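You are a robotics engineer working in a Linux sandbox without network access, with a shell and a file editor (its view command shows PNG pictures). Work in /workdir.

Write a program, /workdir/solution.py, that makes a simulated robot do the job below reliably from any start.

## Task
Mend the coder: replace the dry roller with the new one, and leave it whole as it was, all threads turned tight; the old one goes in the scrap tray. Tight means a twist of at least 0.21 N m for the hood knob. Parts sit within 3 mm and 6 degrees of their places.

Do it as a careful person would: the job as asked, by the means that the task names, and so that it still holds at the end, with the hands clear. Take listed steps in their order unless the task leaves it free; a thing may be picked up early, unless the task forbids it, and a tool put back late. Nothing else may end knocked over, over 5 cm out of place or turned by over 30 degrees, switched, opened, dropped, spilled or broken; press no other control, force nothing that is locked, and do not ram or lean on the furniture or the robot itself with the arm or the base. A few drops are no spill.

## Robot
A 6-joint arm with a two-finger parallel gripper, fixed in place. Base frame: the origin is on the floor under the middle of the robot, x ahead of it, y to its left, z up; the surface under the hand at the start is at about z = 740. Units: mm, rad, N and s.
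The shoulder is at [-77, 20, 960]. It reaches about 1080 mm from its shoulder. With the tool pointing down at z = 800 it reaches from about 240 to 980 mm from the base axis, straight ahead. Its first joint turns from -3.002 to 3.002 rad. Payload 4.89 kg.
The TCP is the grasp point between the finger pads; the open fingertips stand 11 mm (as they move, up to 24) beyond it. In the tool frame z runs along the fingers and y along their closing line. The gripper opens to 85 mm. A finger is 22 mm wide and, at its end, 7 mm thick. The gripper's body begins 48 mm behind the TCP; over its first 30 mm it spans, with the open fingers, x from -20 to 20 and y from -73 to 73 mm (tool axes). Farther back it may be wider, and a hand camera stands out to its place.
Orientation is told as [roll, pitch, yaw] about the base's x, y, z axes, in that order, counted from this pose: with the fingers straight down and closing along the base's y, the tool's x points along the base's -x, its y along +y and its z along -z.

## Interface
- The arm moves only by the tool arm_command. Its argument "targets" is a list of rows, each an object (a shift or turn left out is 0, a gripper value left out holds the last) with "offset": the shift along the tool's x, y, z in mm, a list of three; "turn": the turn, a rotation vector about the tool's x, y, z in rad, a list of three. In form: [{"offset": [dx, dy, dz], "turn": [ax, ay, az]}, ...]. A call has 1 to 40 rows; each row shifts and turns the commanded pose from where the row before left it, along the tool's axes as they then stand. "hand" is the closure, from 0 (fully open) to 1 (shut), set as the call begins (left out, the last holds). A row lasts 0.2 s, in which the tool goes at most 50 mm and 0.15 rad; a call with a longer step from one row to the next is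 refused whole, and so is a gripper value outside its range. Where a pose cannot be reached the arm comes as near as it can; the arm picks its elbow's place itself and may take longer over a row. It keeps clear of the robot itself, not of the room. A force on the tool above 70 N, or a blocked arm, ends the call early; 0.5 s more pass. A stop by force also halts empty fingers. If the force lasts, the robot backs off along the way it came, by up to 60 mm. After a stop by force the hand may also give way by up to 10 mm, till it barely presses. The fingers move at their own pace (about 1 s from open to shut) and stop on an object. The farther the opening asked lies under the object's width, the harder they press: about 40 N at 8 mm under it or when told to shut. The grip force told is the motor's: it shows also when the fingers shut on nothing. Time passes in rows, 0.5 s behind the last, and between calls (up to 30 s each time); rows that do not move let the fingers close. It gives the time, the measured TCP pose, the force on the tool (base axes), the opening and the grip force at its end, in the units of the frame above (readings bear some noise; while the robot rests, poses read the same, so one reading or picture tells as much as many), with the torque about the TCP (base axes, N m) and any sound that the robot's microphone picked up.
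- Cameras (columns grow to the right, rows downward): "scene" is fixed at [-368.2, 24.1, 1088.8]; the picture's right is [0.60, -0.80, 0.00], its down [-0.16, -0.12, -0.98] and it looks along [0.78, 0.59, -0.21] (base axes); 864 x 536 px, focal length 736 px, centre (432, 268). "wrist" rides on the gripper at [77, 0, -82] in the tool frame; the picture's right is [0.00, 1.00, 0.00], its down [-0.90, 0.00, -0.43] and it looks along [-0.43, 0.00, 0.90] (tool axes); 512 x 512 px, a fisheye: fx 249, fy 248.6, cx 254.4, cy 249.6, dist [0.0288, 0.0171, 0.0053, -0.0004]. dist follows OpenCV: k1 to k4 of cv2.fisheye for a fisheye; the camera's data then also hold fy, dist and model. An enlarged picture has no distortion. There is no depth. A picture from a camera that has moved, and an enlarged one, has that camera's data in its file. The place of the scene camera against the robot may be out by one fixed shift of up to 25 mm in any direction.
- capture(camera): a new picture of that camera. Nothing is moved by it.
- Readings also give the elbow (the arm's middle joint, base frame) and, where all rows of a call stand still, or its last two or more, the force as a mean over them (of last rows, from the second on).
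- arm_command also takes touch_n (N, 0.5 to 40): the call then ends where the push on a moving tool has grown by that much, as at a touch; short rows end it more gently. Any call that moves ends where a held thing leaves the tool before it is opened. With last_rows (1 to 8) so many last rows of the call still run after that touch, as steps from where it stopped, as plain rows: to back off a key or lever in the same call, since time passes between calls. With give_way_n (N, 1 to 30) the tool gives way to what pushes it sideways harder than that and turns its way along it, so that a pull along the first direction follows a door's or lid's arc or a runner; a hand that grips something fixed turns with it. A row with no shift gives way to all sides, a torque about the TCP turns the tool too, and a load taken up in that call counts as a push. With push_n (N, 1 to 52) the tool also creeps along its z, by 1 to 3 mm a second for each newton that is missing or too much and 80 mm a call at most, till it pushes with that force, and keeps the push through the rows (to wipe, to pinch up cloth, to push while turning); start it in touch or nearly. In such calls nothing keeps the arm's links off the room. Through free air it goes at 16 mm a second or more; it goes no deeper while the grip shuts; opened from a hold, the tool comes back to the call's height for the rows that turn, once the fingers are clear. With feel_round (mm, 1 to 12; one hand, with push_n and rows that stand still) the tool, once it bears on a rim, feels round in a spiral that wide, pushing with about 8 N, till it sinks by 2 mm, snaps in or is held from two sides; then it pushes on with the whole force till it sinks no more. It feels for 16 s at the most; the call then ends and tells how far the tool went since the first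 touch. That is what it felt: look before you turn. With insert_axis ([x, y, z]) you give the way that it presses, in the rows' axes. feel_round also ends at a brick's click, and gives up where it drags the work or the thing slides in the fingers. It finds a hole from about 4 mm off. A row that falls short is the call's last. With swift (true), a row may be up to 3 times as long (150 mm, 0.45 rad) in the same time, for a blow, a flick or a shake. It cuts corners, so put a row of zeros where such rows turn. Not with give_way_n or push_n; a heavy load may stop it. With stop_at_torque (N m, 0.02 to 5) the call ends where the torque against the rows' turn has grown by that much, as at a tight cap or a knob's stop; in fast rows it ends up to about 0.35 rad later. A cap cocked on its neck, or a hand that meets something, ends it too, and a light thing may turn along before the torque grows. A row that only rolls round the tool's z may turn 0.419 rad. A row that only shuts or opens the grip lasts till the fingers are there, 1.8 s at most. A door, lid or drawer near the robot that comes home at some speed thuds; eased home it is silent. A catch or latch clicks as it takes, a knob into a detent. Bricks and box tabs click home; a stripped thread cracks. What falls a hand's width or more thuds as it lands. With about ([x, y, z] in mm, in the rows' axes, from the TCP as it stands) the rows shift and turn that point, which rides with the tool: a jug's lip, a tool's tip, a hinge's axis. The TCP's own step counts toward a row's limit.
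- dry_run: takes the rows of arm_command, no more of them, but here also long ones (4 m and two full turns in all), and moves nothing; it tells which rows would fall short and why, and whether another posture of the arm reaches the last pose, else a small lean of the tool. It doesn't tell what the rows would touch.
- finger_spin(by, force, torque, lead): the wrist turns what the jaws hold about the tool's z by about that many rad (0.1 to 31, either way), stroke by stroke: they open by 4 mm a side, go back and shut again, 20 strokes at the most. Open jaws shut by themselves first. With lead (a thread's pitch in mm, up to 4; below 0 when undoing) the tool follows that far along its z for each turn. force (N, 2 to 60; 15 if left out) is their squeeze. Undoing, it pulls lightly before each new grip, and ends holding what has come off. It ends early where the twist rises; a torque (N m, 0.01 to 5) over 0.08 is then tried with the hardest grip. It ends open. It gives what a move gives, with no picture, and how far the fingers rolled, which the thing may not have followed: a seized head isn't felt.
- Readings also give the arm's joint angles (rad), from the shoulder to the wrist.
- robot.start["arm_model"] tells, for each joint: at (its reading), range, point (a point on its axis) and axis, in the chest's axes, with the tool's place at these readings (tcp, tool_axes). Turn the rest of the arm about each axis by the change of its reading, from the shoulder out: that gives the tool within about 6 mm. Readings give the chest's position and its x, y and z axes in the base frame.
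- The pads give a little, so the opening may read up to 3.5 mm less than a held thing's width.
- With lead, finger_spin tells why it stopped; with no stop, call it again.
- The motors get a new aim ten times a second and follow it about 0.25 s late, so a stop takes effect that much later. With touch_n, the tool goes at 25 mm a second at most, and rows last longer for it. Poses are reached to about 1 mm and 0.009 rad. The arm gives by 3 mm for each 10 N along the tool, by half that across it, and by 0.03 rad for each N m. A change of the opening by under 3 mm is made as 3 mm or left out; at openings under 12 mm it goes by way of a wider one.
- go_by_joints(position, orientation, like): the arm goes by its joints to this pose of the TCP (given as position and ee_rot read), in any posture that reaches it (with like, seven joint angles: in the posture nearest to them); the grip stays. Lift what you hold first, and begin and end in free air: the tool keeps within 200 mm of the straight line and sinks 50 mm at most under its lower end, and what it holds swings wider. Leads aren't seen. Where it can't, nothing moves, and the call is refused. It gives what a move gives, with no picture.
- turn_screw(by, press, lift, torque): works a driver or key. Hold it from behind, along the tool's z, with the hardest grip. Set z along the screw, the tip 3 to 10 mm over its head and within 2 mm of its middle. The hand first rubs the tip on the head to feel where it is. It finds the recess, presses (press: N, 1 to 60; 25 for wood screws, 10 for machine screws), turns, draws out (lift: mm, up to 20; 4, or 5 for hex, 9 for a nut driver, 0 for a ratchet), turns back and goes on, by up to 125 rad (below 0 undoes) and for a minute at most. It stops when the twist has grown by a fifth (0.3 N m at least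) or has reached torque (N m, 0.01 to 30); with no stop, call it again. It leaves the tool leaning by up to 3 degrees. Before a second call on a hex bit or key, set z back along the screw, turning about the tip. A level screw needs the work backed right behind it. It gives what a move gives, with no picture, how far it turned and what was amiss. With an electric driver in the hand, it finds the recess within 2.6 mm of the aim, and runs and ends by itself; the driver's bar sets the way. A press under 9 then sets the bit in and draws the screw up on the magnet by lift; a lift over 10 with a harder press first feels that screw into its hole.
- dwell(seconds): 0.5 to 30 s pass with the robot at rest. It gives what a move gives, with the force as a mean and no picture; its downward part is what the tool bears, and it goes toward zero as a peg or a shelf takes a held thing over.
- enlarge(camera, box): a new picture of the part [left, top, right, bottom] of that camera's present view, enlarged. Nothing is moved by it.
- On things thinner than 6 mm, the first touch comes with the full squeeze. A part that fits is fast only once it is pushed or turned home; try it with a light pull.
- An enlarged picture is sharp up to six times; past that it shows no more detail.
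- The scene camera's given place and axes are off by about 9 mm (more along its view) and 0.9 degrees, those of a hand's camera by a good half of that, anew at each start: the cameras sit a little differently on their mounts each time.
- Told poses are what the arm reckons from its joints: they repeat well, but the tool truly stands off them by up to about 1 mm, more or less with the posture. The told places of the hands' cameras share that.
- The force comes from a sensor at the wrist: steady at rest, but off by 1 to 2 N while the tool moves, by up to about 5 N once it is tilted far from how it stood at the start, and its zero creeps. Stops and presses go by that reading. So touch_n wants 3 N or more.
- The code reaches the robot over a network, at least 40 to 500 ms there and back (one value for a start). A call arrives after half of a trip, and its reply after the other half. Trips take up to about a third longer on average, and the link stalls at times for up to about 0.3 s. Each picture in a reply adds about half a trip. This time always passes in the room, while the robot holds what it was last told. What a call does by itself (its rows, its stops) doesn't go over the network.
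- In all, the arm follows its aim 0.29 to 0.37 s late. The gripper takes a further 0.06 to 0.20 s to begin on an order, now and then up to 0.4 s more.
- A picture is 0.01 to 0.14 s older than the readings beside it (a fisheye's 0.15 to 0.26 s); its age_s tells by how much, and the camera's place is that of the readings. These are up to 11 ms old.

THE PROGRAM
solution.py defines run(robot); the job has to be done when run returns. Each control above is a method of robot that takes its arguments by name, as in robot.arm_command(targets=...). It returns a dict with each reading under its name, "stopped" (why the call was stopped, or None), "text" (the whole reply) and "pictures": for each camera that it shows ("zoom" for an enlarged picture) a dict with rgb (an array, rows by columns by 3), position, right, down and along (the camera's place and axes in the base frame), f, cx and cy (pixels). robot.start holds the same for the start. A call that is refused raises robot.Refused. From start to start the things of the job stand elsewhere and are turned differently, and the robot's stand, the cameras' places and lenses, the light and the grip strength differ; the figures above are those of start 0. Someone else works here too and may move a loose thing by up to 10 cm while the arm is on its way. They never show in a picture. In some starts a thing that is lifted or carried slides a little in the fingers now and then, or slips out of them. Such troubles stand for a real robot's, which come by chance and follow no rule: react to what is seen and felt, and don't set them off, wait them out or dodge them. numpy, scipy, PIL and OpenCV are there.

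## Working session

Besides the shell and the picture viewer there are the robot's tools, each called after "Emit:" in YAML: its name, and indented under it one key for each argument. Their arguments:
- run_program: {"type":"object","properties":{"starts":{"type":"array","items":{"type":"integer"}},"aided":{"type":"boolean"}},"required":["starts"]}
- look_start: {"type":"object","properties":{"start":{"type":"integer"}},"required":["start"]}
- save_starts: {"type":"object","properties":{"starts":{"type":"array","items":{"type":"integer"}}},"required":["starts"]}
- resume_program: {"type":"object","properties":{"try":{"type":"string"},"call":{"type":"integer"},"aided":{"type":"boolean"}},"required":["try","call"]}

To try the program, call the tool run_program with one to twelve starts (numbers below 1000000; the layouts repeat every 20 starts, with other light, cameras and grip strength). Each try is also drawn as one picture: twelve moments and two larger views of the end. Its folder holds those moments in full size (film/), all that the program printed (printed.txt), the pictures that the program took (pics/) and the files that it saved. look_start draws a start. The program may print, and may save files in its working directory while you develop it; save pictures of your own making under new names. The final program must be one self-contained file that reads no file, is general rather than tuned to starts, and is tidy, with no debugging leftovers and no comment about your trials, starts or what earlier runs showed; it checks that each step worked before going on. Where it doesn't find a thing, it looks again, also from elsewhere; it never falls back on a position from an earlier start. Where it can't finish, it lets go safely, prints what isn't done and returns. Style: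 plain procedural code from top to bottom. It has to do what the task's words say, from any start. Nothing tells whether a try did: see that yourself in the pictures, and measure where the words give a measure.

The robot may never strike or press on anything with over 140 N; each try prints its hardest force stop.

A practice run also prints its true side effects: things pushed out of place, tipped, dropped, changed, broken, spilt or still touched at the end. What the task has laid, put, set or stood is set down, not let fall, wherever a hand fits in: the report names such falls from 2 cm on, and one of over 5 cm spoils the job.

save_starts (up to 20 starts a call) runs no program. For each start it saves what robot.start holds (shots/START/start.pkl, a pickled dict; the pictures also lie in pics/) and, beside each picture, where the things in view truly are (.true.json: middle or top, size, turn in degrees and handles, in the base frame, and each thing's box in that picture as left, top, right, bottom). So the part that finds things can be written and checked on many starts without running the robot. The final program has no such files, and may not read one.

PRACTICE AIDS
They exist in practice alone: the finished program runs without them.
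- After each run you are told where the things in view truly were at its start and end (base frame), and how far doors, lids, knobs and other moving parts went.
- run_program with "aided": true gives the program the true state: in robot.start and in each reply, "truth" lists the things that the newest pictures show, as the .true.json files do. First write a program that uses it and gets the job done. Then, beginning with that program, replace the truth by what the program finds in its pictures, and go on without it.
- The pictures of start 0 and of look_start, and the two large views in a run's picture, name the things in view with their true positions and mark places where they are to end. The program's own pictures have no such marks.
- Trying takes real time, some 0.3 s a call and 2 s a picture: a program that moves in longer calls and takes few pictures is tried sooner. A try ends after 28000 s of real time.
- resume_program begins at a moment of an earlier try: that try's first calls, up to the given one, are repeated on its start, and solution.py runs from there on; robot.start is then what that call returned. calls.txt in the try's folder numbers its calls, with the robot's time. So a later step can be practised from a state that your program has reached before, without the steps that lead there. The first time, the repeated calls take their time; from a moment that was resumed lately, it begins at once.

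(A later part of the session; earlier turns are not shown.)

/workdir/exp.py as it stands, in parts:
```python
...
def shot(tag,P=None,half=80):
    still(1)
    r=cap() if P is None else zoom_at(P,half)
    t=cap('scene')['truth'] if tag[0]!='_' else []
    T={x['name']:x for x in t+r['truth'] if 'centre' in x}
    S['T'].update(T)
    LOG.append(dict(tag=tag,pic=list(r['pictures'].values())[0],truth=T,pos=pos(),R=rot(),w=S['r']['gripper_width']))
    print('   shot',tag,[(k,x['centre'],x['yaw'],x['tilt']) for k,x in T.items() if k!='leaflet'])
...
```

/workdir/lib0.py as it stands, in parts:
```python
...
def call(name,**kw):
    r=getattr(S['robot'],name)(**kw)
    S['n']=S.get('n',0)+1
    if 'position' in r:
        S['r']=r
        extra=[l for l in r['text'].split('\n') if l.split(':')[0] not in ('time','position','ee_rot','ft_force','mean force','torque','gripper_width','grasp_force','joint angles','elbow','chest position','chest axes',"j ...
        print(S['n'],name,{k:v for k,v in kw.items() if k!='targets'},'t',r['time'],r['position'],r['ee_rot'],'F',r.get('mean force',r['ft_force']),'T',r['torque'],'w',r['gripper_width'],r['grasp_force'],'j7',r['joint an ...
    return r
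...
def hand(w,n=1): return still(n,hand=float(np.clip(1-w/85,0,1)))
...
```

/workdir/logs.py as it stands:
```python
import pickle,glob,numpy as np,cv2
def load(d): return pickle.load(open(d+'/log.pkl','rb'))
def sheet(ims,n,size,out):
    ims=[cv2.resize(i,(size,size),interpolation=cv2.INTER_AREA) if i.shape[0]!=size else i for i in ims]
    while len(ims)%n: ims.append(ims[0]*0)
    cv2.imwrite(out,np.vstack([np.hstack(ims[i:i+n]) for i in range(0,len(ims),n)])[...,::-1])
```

View /workdir/w/a.png

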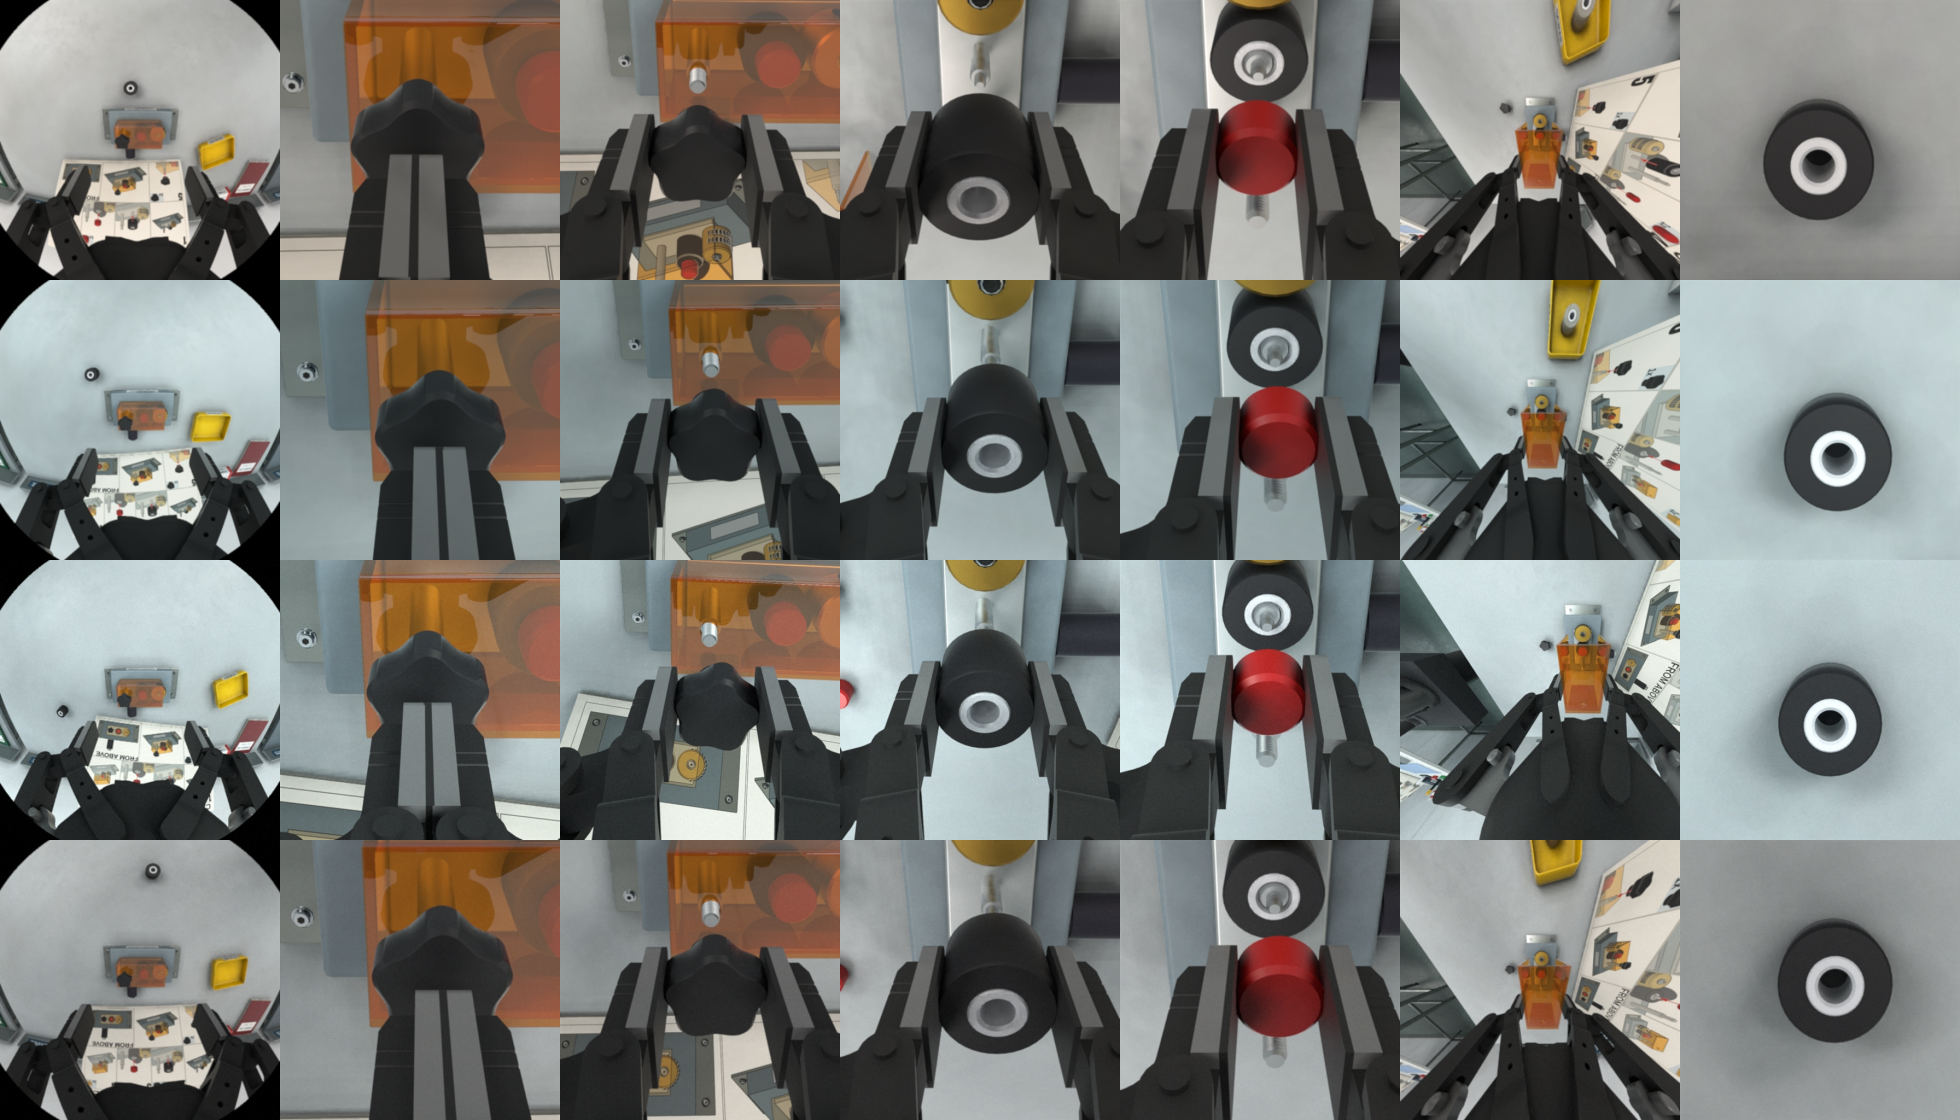

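```bash
mkdir -p /workdir/src && cd /workdir && cat > src/a_head.py <<'EOF'
"""Replace the dry ink roller of the carton coder.

Knob, hood and cap come off and wait on the bench, the dry roller goes into the
scrap tray, the new roller goes on, and the coder is closed and screwed tight.
Every part is found by fitting its shape to pictures of the wrist camera, before
it is gripped, while it is held and after it has been put in place.

Units are mm, rad and N. A pose is a pair (middle, rotation matrix). The coder's
frame has its origin on the bench under the hood's middle, x toward the knob and
y toward the leaflet behind it.
"""
import cv2
import numpy as np
from scipy.spatial.transform import Rotation

UP = np.array([0.0, 0.0, 1.0])
FINGERS_DOWN = np.diag([-1.0, 1.0, -1.0])
CAMERA_IN_TOOL = np.array([77.0, 0.0, -82.0])

cell = {}


# ---------------------------------------------------------------- the parts

def ring(radius, z, count=40):
    a = np.linspace(0, 2 * np.pi, count, endpoint=False)
    return np.column_stack([radius * np.cos(a), radius * np.sin(a), np.full(count, z)])


def lathe(*profile):
    return np.vstack([ring(radius, z) for radius, z in profile])


def block(xs, ys, zs):
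    return np.array([[x, y, z] for x in xs for y in ys for z in zs], float)


def knob_pieces(R=15.5, A=1.5, ZB=-2.0, CH=1.2, CB=1.2, NK=8.0):
    """The neck, and the five-lobed head as convex wedges."""
    edges = np.radians([-24, -16, -8, 0, 8, 16, 24, 32, 40, 48])
    pieces = [lathe((NK, -12), (NK, ZB))]
    for lobe in np.arange(5) * 2 * np.pi / 5:
        for a in (edges[:7], edges[6:8], edges[7:9], edges[8:]):
            radius = R + A * np.cos(5 * a)
            rim = [[(r - inset) * np.cos(b + lobe), (r - inset) * np.sin(b + lobe), z]
                   for r, b in zip(radius, a) for inset, z in ((CB, ZB), (0, ZB + CB), (0, 12 - CH), (CH, 12))]
            pieces.append(np.array(rim + [[0, 0, ZB], [0, 0, 12]]))
    return pieces


def hood_pieces():
    """The top, the two sides and the one end wall."""
    return [block((-56, 56), (-28, 28), (27, 30)), block((-56, 56), (-28, -25), (-30, 27)),
            block((-56, 56), (25, 28), (-30, 27)), block((53, 56), (-25, 25), (-30, 27))]


def tray_pieces():
    return [np.vstack([ring(8, z, 12) + [x, y, 0] for x in (-57, 57) for y in (-42, 42) for z in (-15, 15)])]


ROLLER_PIECES = [lathe((17.2, -15.5), (18, -14.7), (18, 14.7), (17.2, 15.5))]
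ROLLER_HUBS = [(ring(9, 16), UP, 0.0), (ring(9, -16), -UP, 0.0)]

# pieces: convex solids about the part's middle. marks: flat spots of another shade, as
# (outline, the way it faces, its shade). seat: the middle's place in the coder's frame.
PARTS = {
    "knob": dict(colour="black", pieces=knob_pieces(), marks=[], width=32, height=24, radius=17, seat=(36, 0, 108)),
    "hood": dict(colour="amber", pieces=hood_pieces(), marks=[], width=56, height=60, radius=63, seat=(0, 0, 66)),
    "cap": dict(colour="red", pieces=[lathe((11, -7), (11, 5.5), (9.5, 7))], marks=[],
                width=22, height=14, radius=11, seat=(-6, 0, 82)),
    "dry roller": dict(colour="grey", pieces=ROLLER_PIECES, marks=ROLLER_HUBS,
                       width=36, height=32, radius=18, seat=(-6, 0, 58)),
    "new roller": dict(colour="black", pieces=ROLLER_PIECES, marks=ROLLER_HUBS,
                       width=36, height=32, radius=18, seat=(-6, 0, 58)),
    "tray": dict(colour="yellow", pieces=tray_pieces(), marks=[], width=100, height=30, radius=80),
}


# ---------------------------------------------------------------- geometry

def turned(vector):
    return Rotation.from_rotvec(vector).as_matrix()


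def unit(vector):
    return vector / np.maximum(np.linalg.norm(vector, axis=-1, keepdims=True), 1e-9)


def wrapped(angle):
    return (angle + np.pi) % (2 * np.pi) - np.pi


def placed(pose, points):
    return pose[0] + np.asarray(points, float) @ pose[1].T


def local(pose, points):
    return (np.asarray(points, float) - pose[0]) @ pose[1]


def tool_axes(angles):
    return Rotation.from_euler("xyz", angles).as_matrix() @ FINGERS_DOWN


def finger_reach(opening):
    """How far the fingertips stand beyond the TCP."""
    return np.sqrt(57 ** 2 - (opening / 2 - 6) ** 2) - 33
EOF
cat > src/b_vision.py <<'EOF'


# ---------------------------------------------------------------- pictures

def as_view(picture, reading=None):
    """A picture with its camera; a wrist picture also notes how the hand stood."""
    view = dict(picture, axes=np.column_stack([picture["right"], picture["down"], picture["along"]]), maps={})
    if reading is not None:
        view["tool"] = (np.array(reading["position"], float), tool_axes(reading["ee_rot"]))
        view["opening"] = reading["gripper_width"]
    return view


def camera_pose(view, mount=None):
    if "tool" not in view:
        return view["position"], view["axes"]
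    mount = cell["mount"] if mount is None else mount
    return view["position"] + view["axes"] @ mount[:3], view["axes"] @ turned(mount[3:])


def fisheye_radius(view, angle):
    return angle * np.polyval([*view["dist"][::-1], 1], angle ** 2)


def project(view, points, mount=None):
    q = local(camera_pose(view, mount), points)
    if view.get("model") == "fisheye":
        spread = np.maximum(np.hypot(q[..., 0], q[..., 1]), 1e-9)
        scale = fisheye_radius(view, np.arctan2(spread, q[..., 2])) / spread
    else:
        scale = 1 / np.maximum(q[..., 2], 5)
    return q[..., :2] * scale[..., None] * [view["f"], view.get("fy", view["f"])] + [view["cx"] - 0.5, view["cy"] - 0.5]


def rays(view, pixels):
    q = (np.asarray(pixels, float) - [view["cx"] - 0.5, view["cy"] - 0.5]) / [view["f"], view.get("fy", view["f"])]
    depth = np.ones(q.shape[:-1])
    if view.get("model") == "fisheye":
        radius = np.maximum(np.linalg.norm(q, axis=-1), 1e-9)
        angles = np.linspace(0, 1.5, 300)
        depth = radius / np.tan(np.interp(radius, fisheye_radius(view, angles), angles))
    return unit(np.concatenate([q, depth[..., None]], axis=-1)) @ camera_pose(view)[1].T


def on_level(view, pixels, z):
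    eye, way = camera_pose(view)[0], rays(view, pixels)
    return eye + way * ((z - eye[2]) / np.minimum(way[..., 2], -0.02))[..., None]


def usable(view, pixels):
    """Which pixels lie in the picture and show something other than the hand."""
    height, width = view["rgb"].shape[:2]
    good = (pixels > 3).all(axis=-1) & (pixels < [width - 4, height - 4]).all(axis=-1)
    if "tool" not in view:
        return good
    way = rays(view, pixels)
    if view.get("model") == "fisheye":
        good &= way @ view["along"] > 0.47
    eye, way = local(view["tool"], camera_pose(view)[0]), way @ view["tool"][1]
    half, tip = view["opening"] / 2, finger_reach(view["opening"])
    for x in (20, 12, 0, -12):
        hit = eye + way * ((x - eye[0]) / np.minimum(way[..., 0], -1e-3))[..., None]
        side, back = np.abs(hit[..., 1]), tip - hit[..., 2]
        inner = np.interp(back, [0, 36, tip + 44, tip + 46], [half - 1, half - 1, 10, 0])
        good &= ~((back > (36 if x == 20 else -2)) & (side >= inner) & (side < half + 10 + np.maximum(back - 15, 0)))
    return good


def usable_map(view):
    if "usable" not in view["maps"]:
        height, width = view["rgb"].shape[:2]
        coarse = usable(view, np.stack(np.meshgrid(np.arange(1.5, width, 4), np.arange(1.5, height, 4)), axis=-1))
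        view["maps"]["usable"] = cv2.resize(coarse.astype(np.uint8), (width, height), interpolation=cv2.INTER_NEAREST) > 0
    return view["maps"]["usable"]


def balanced(view):
    """The picture with the colour cast taken out, scaled so that the bench is about 1."""
    if "balanced" not in view["maps"]:
        rgb = cv2.GaussianBlur(view["rgb"].astype(np.float32), (0, 0), 1.0)
        some = rgb[::4, ::4][usable_map(view)[::4, ::4]]
        pale = some[some.min(axis=1) >= np.minimum(0.7 * some.max(axis=1), np.percentile(some.min(axis=1), 95))]
        bright = pale[pale[:, 1] >= 0.75 * np.percentile(pale[:, 1], 90)]
        view["maps"]["balanced"] = rgb / np.maximum(np.median(bright, axis=0), 1)
    return view["maps"]["balanced"]


def shade(view, colour):
    """A picture that steps up at the edge of a thing of that colour."""
    if colour not in view["maps"]:
        weights = {"black": (-0.4, -0.3, -0.3), "grey": (1.0, -0.5, -1.5), "red": (1, -1, 0),
                   "amber": (1.6, -1.4, -0.2), "yellow": (0.5, 0.5, -1)}[colour]
        view["maps"][colour] = balanced(view) @ np.array(weights, np.float32)
    return view["maps"][colour]


def coloured(view, colour):
    """The pixels that have the colour of a part."""
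    red, green, blue = np.moveaxis(balanced(view), -1, 0)
    warm, yellow = (red - green) / (red + 0.05), (green - blue) / (red + 0.05)
    mask = {"black": (red < 0.45) & (np.abs(red - blue) < 0.12),
            "grey": (green > 0.3) & (green < 0.9) & (warm + yellow > 0.06) & (warm + yellow < 0.3),
            "red": (warm > 0.4) & (yellow < 0.13),
            "amber": (warm > 0.27) & (yellow > 0.1),
            "yellow": (warm < 0.27) & (yellow > 0.4)}[colour]
    return mask & usable_map(view)


def sampled(image, pixels):
    pixels = pixels.astype(np.float32)
    return cv2.remap(image, pixels[..., 0], pixels[..., 1], cv2.INTER_LINEAR, borderMode=cv2.BORDER_REPLICATE)


# ---------------------------------------------------------------- fitting shapes to pictures

def drawn(view, name, pose):
    """The part as it would show in shade(), and the corners of its pieces' outlines."""
    part = PARTS[name]
    image = np.zeros(view["rgb"].shape[:2], np.uint8)
    eye = local(pose, camera_pose(view)[0])
    shapes = [(piece, None) for piece in part["pieces"]]
    shapes += [(mark, level) for mark, facing, level in part["marks"] if unit(eye - mark.mean(axis=0)) @ facing > 0.25]
    pixels = np.clip(project(view, placed(pose, np.vstack([shape for shape, _ in shapes]))), -4000, 4000)
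    outlines = []
    for (shape, level), corners in zip(shapes, np.split(pixels, np.cumsum([len(s) for s, _ in shapes]))):
        order = cv2.convexHull(corners.astype(np.float32), returnPoints=False)[:, 0]
        outlines.append((shape[order], corners[order], level is not None))
        polygon = np.round(corners[order] * 8).astype(np.int32)
        if name == "hood" and level is None:
            image += cv2.fillConvexPoly(np.zeros_like(image), polygon, 1, shift=3) * ((200 - image) // 3 * 2)
        else:
            cv2.fillConvexPoly(image, polygon, 200 if level is None else round(200 * level), shift=3)
    return image, outlines


def edge_points(view, name, pose):
    """Points of the part that should lie on an edge, with the picture's direction out of its colour."""
    image, outlines = drawn(view, name, pose)
    points, normals, on_mark = [], [], []
    for corners, pixels, is_mark in outlines:
        steps = np.roll(pixels, -1, axis=0) - pixels
        ends = np.concatenate([[0], np.cumsum(np.linalg.norm(steps, axis=1))])
        marks = np.arange(2, ends[-1], max(5, ends[-1] / 200))
        side = np.searchsorted(ends, marks, side="right") - 1
        share = ((marks - ends[side]) / (ends[side + 1] - ends[side]))[:, None]
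        points.append(corners[side] * (1 - share) + np.roll(corners, -1, axis=0)[side] * share)
        normals.append(unit(steps[side]) @ [[0, -1], [1, 0]] * (-1 if is_mark else 1))
        on_mark.append(np.full(len(side), is_mark))
    points, normals, on_mark = np.vstack(points), np.vstack(normals), np.concatenate(on_mark)
    if len(points) == 0:
        return points, normals
    pixels = project(view, placed(pose, points))
    free = on_mark | (sampled(image, (pixels + 2.2 * normals)[None])[0] == 0)
    keep = free & usable(view, pixels) & usable(view, pixels + 4 * normals)
    return points[keep], normals[keep]


def matched_edges(view, name, pose, reach):
    """For each edge point of the part, where within reach the picture has that edge."""
    points, normals = edge_points(view, name, pose)
    if len(points) == 0:
        return points, normals, normals, np.zeros(0)
    pixels = project(view, placed(pose, points))
    per_mm = view["f"] / np.linalg.norm(pose[0] - view["position"])
    span = int(np.clip(reach * per_mm, 2, 60)) + 2
    offsets = np.arange(-span, span + 1)
    profile = sampled(shade(view, PARTS[name]["colour"]), pixels[:, None] + offsets[:, None] * normals[:, None])
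    drop = profile[:, :-2] - profile[:, 2:]
    peak = (drop[:, 1:-1] >= drop[:, :-2]) & (drop[:, 1:-1] > drop[:, 2:])
    merit = drop[:, 1:-1] * peak * np.exp(-(offsets[2:-2] / span) ** 2)
    best, rows = merit.argmax(axis=1) + 1, np.arange(len(points))
    before, at, after = drop[rows, best - 1], drop[rows, best], drop[rows, best + 1]
    offset = offsets[best + 1] + 0.5 * (after - before) / np.maximum(2 * at - before - after, 1e-6)
    return points, normals / per_mm, pixels + offset[:, None] * normals, 1.0 * (merit.max(axis=1) > 0.025)


def fit(views, poses, play, reaches=(4, 2, 1, 0.6), mount_play=(1e-4,) * 6):
    """Move the named parts, and if allowed the camera on its mount, till the edges match.

    play is how far a part is expected to be off: along, then about, the axes of its pose.
    Gives the poses, the mount, and each part's share of edge points that were matched.
    """
    names = list(poses)
    spread = np.concatenate([play] * len(names) + [mount_play])
    x = np.zeros(len(spread))

    def pose_at(x, name):
        step = x[6 * names.index(name):][:6]
        return placed(poses[name], step[:3]), poses[name][1] @ turned(step[3:])

    def misses(x, edges):
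        return np.concatenate([np.sum((project(view, placed(pose_at(x, name), points), cell["mount"] + x[-6:]) - found) * normals, axis=1)
                               for view, name, (points, normals, found, _) in edges])

    for reach in reaches:
        shifted = [dict(view, position=pose[0], axes=pose[1]) for view in views
                   for pose in [(view["position"] + view["axes"] @ x[-6:-3], view["axes"] @ turned(x[-3:]))]]
        edges = [(view, name, matched_edges(seen, name, pose_at(x, name), reach))
                 for view, seen in zip(views, shifted) for name in names]
        valid = np.concatenate([edge[2][3] for edge in edges])
        miss = misses(x, edges)
        slopes = np.column_stack([(misses(x + step, edges) - miss) * 1e3 for step in np.diag(spread) * 1e-3])
        change = np.zeros(len(x))
        for scale in np.array([1, 0.6, 0.35, 0.25, 0.25]) * reach:
            weight = valid / (1 + ((miss + slopes @ change) / scale) ** 2) ** 2 / max(0.5, scale * 2) ** 2
            change = -np.linalg.solve(slopes.T @ (slopes * weight[:, None]) + np.eye(len(x)), slopes.T @ (weight * miss) + x / spread)
        x = x + change * spread
    hits = (np.abs(miss + slopes @ change) < 0.5) * valid
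    owner = np.concatenate([[name] * len(edge[0]) for _, name, edge in edges] + [[]])
    shares = {name: hits[owner == name].sum() / max(np.sum(owner == name), 40) for name in names}
    return {name: pose_at(x, name) for name in names}, cell["mount"] + x[-6:], shares
EOF
cat > dev.py <<'EOF'
import glob,pickle,time
exec(open('/workdir/src/a_head.py').read()); exec(open('/workdir/src/b_vision.py').read())
from logs import *
np.set_printoptions(precision=2,suppress=True,linewidth=200)
cell['mount']=np.zeros(6)
TN={'knob':'hood knob','hood':'amber hood','cap':'red retaining cap','dry roller':'dry roller','new roller':'new roller','tray':'scrap tray'}
def V(e): return as_view(e['pic'],dict(position=e['pos'],ee_rot=Rotation.from_matrix(e['R']@FINGERS_DOWN).as_euler('xyz'),gripper_width=e['w']))
def T(e,n):
    t=e['truth'][TN[n]]; return np.array(t['centre']),turned(UP*np.radians(t['yaw']))
def overlay(v,poses,reach=1):
    im=v['rgb'].copy(); im[~usable_map(v)]=im[~usable_map(v)]//2+np.array([0,0,80],np.uint8)
    for n,p in poses.items():
        pts,nr,f,ok=matched_edges(v,n,p,reach); px=project(v,placed(p,pts))
        for a,b,c,o in zip(px,f,nr,ok): cv2.circle(im,tuple(np.round(a*8).astype(int)),8,(0,255,0) if o and abs((a-b)@c)<.5 else (255,0,255),-1,shift=3)
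    return im
EOF
cat > t1.py <<'EOF'
exec(open('dev.py').read())
ims=[];M={}
for d in sorted(glob.glob('runs/01[34]_*')):
    L=load(d); E=[e for e in L if e['tag']=='_cal']; vs=[V(e) for e in E]
    cell['mount']=np.zeros(6); t=time.time()
    P0={n:T(L[0],n) for n in('hood','knob')}
    P,m,sh=fit(vs,P0,(5,5,.01,1e-4,1e-4,.1),(12,8,5,3,2,1,.6),(6,6,6,.012,.012,.012)); cell['mount']=m; M[d]=m
    print(d[5:],m[:3],m[3:]*1000,*[(n,P[n][0]-P0[n][0],round(np.degrees(Rotation.from_matrix(P0[n][1].T@P[n][1]).as_rotvec()[2]),2).item(),round(sh[n],2).item()) for n in P],round(time.time()-t,1))
    if len(ims)<6: ims+=[overlay(v,P) for v in vs]
sheet(ims,3,512,'w/a.png'); pickle.dump(M,open('w/mounts.pkl','wb'))
EOF
python3 t1.py | sed 's/array//g'
```

```text
013_start0 [-2.91  2.26  2.05] [ 0.91 -6.84 -7.93] ('hood', ([ 0.39,  0.29, -0.  ]), -0.26, 0.9) ('knob', ([0.56, 0.1 , 0.  ]), -17.21, 0.81) 0.2
013_start1 [ 0.82 -2.98 -1.69] [-10.39  -7.77  -8.09] ('hood', ([-0.47, -1.17,  0.  ]), 0.14, 0.89) ('knob', ([ 0.25, -0.7 , -0.  ]), -17.21, 0.78) 0.2
013_start2 [-3.84  0.98 -0.62] [ 3.35 -2.52 -4.4 ] ('hood', ([-0.03, -0.74, -0.  ]), 0.56, 0.81) ('knob', ([ 0.31, -0.99,  0.  ]), -16.47, 0.79) 0.2
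013_start4 [ 0.73 -3.1   2.41] [ 1.28 -0.39 -5.16] ('hood', ([ 0.35,  0.13, -0.  ]), 0.02, 0.8) ('knob', ([0.62, 0.03, 0.  ]), -16.61, 0.79) 0.2
013_start6 [-4.13 -5.34 -1.29] [ 5.56 -2.31 -5.  ] ('hood', ([0.23, 0.44, 0.  ]), 0.51, 0.9) ('knob', ([ 0.9 ,  0.03, -0.  ]), -16.68, 0.74) 0.2
013_start8 [-4.1   4.42  2.03] [ 1.32  0.8  -3.82] ('hood', ([ 0.76,  0.62, -0.  ]), -0.19, 0.83) ('knob', ([0.85, 0.46, 0.  ]), -17.16, 0.79) 0.2
014_start10 [-0.71 -1.75 -9.78] [-4.47 -7.29 -7.79] ('hood', ([ 0.26, -0.53, -0.  ]), 0.26, 0.85) ('knob', ([ 0.42, -0.69,  0.  ]), -16.92, 0.79) 0.2
014_start11 [ 2.47 -1.04 -6.29] [ 0.33  4.59 -2.76] ('hood', ([ 0.45,  0.22, -0.  ]), 0.17, 0.84) ('knob', ([1.02, 0.58, 0.  ]), -17.18, 0.84) 0.2
014_start12 [-2.75 -5.36  3.47] [-12.05   5.19  -2.06] ('hood', ([ 0.93,  0.14, -0.  ]), -0.16, 0.83) ('knob', ([ 1.21, -0.02,  0.  ]), -17.34, 0.81) 0.2
014_start13 [2.31 1.24 3.63] [ 3.21  3.37 -4.28] ('hood', ([-1.3 , -0.07, -0.  ]), 0.15, 0.89) ('knob', ([-0.64, -0.64,  0.  ]), -16.76, 0.73) 0.2
014_start14 [ 2.13  2.5  -2.74] [-8.4  -1.43 -5.59] ('hood', ([0.06, 0.3 , 0.  ]), 0.32, 0.86) ('knob', ([ 0.15,  0.09, -0.  ]), -17.06, 0.8) 0.2
014_start15 [ 0.44 -1.69  3.13] [  4.28 -13.11 -10.95] ('hood', ([-0.3 ,  0.39,  0.  ]), 0.21, 0.86) ('knob', ([-0.19,  0.15, -0.  ]), -16.87, 0.79) 0.2
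014_start16 [-4.63  0.1   9.2 ] [-1.35  1.39 -3.59] ('hood', ([ 0.24, -0.09, -0.  ]), 0.11, 0.75) ('knob', ([ 0.25, -0.34,  0.  ]), -16.62, 0.77) 0.2
014_start17 [ -5.57   1.95 -16.98] [-5.71 -0.44 -3.47] ('hood', ([ 0.89,  0.27, -0.  ]), -0.0, 0.87) ('knob', ([1.13, 0.21, 0.  ]), -17.07, 0.77) 0.2
014_start18 [-5.82  1.31 -2.79] [-5.42  5.04 -1.93] ('hood', ([ 0.19, -0.62, -0.  ]), -0.22, 0.87) ('knob', ([ 0.02, -0.79,  0.  ]), -17.55, 0.82) 0.2
014_start5 [-4.39 -1.05 -4.18] [-3.77  5.23 -1.69] ('hood', ([-0.26, -0.03,  0.  ]), 0.03, 0.88) ('knob', ([-0.08, -0.07, -0.  ]), -17.07, 0.83) 0.2
014_start7 [-3.49 -0.37  7.87] [ 5.57  2.59 -2.53] ('hood', ([ 0.56, -0.89, -0.  ]), 0.31, 0.74) ('knob', ([ 1.25, -0.47,  0.  ]), -16.65, 0.79) 0.1
014_start9 [ 2.75 -3.62  9.57] [ 7.76 -0.34 -4.1 ] ('hood', ([ 0.32, -0.58,  0.  ]), 0.73, 0.91) ('knob', ([ 0.68, -0.7 , -0.  ]), -16.61, 0.8) 0.1
```

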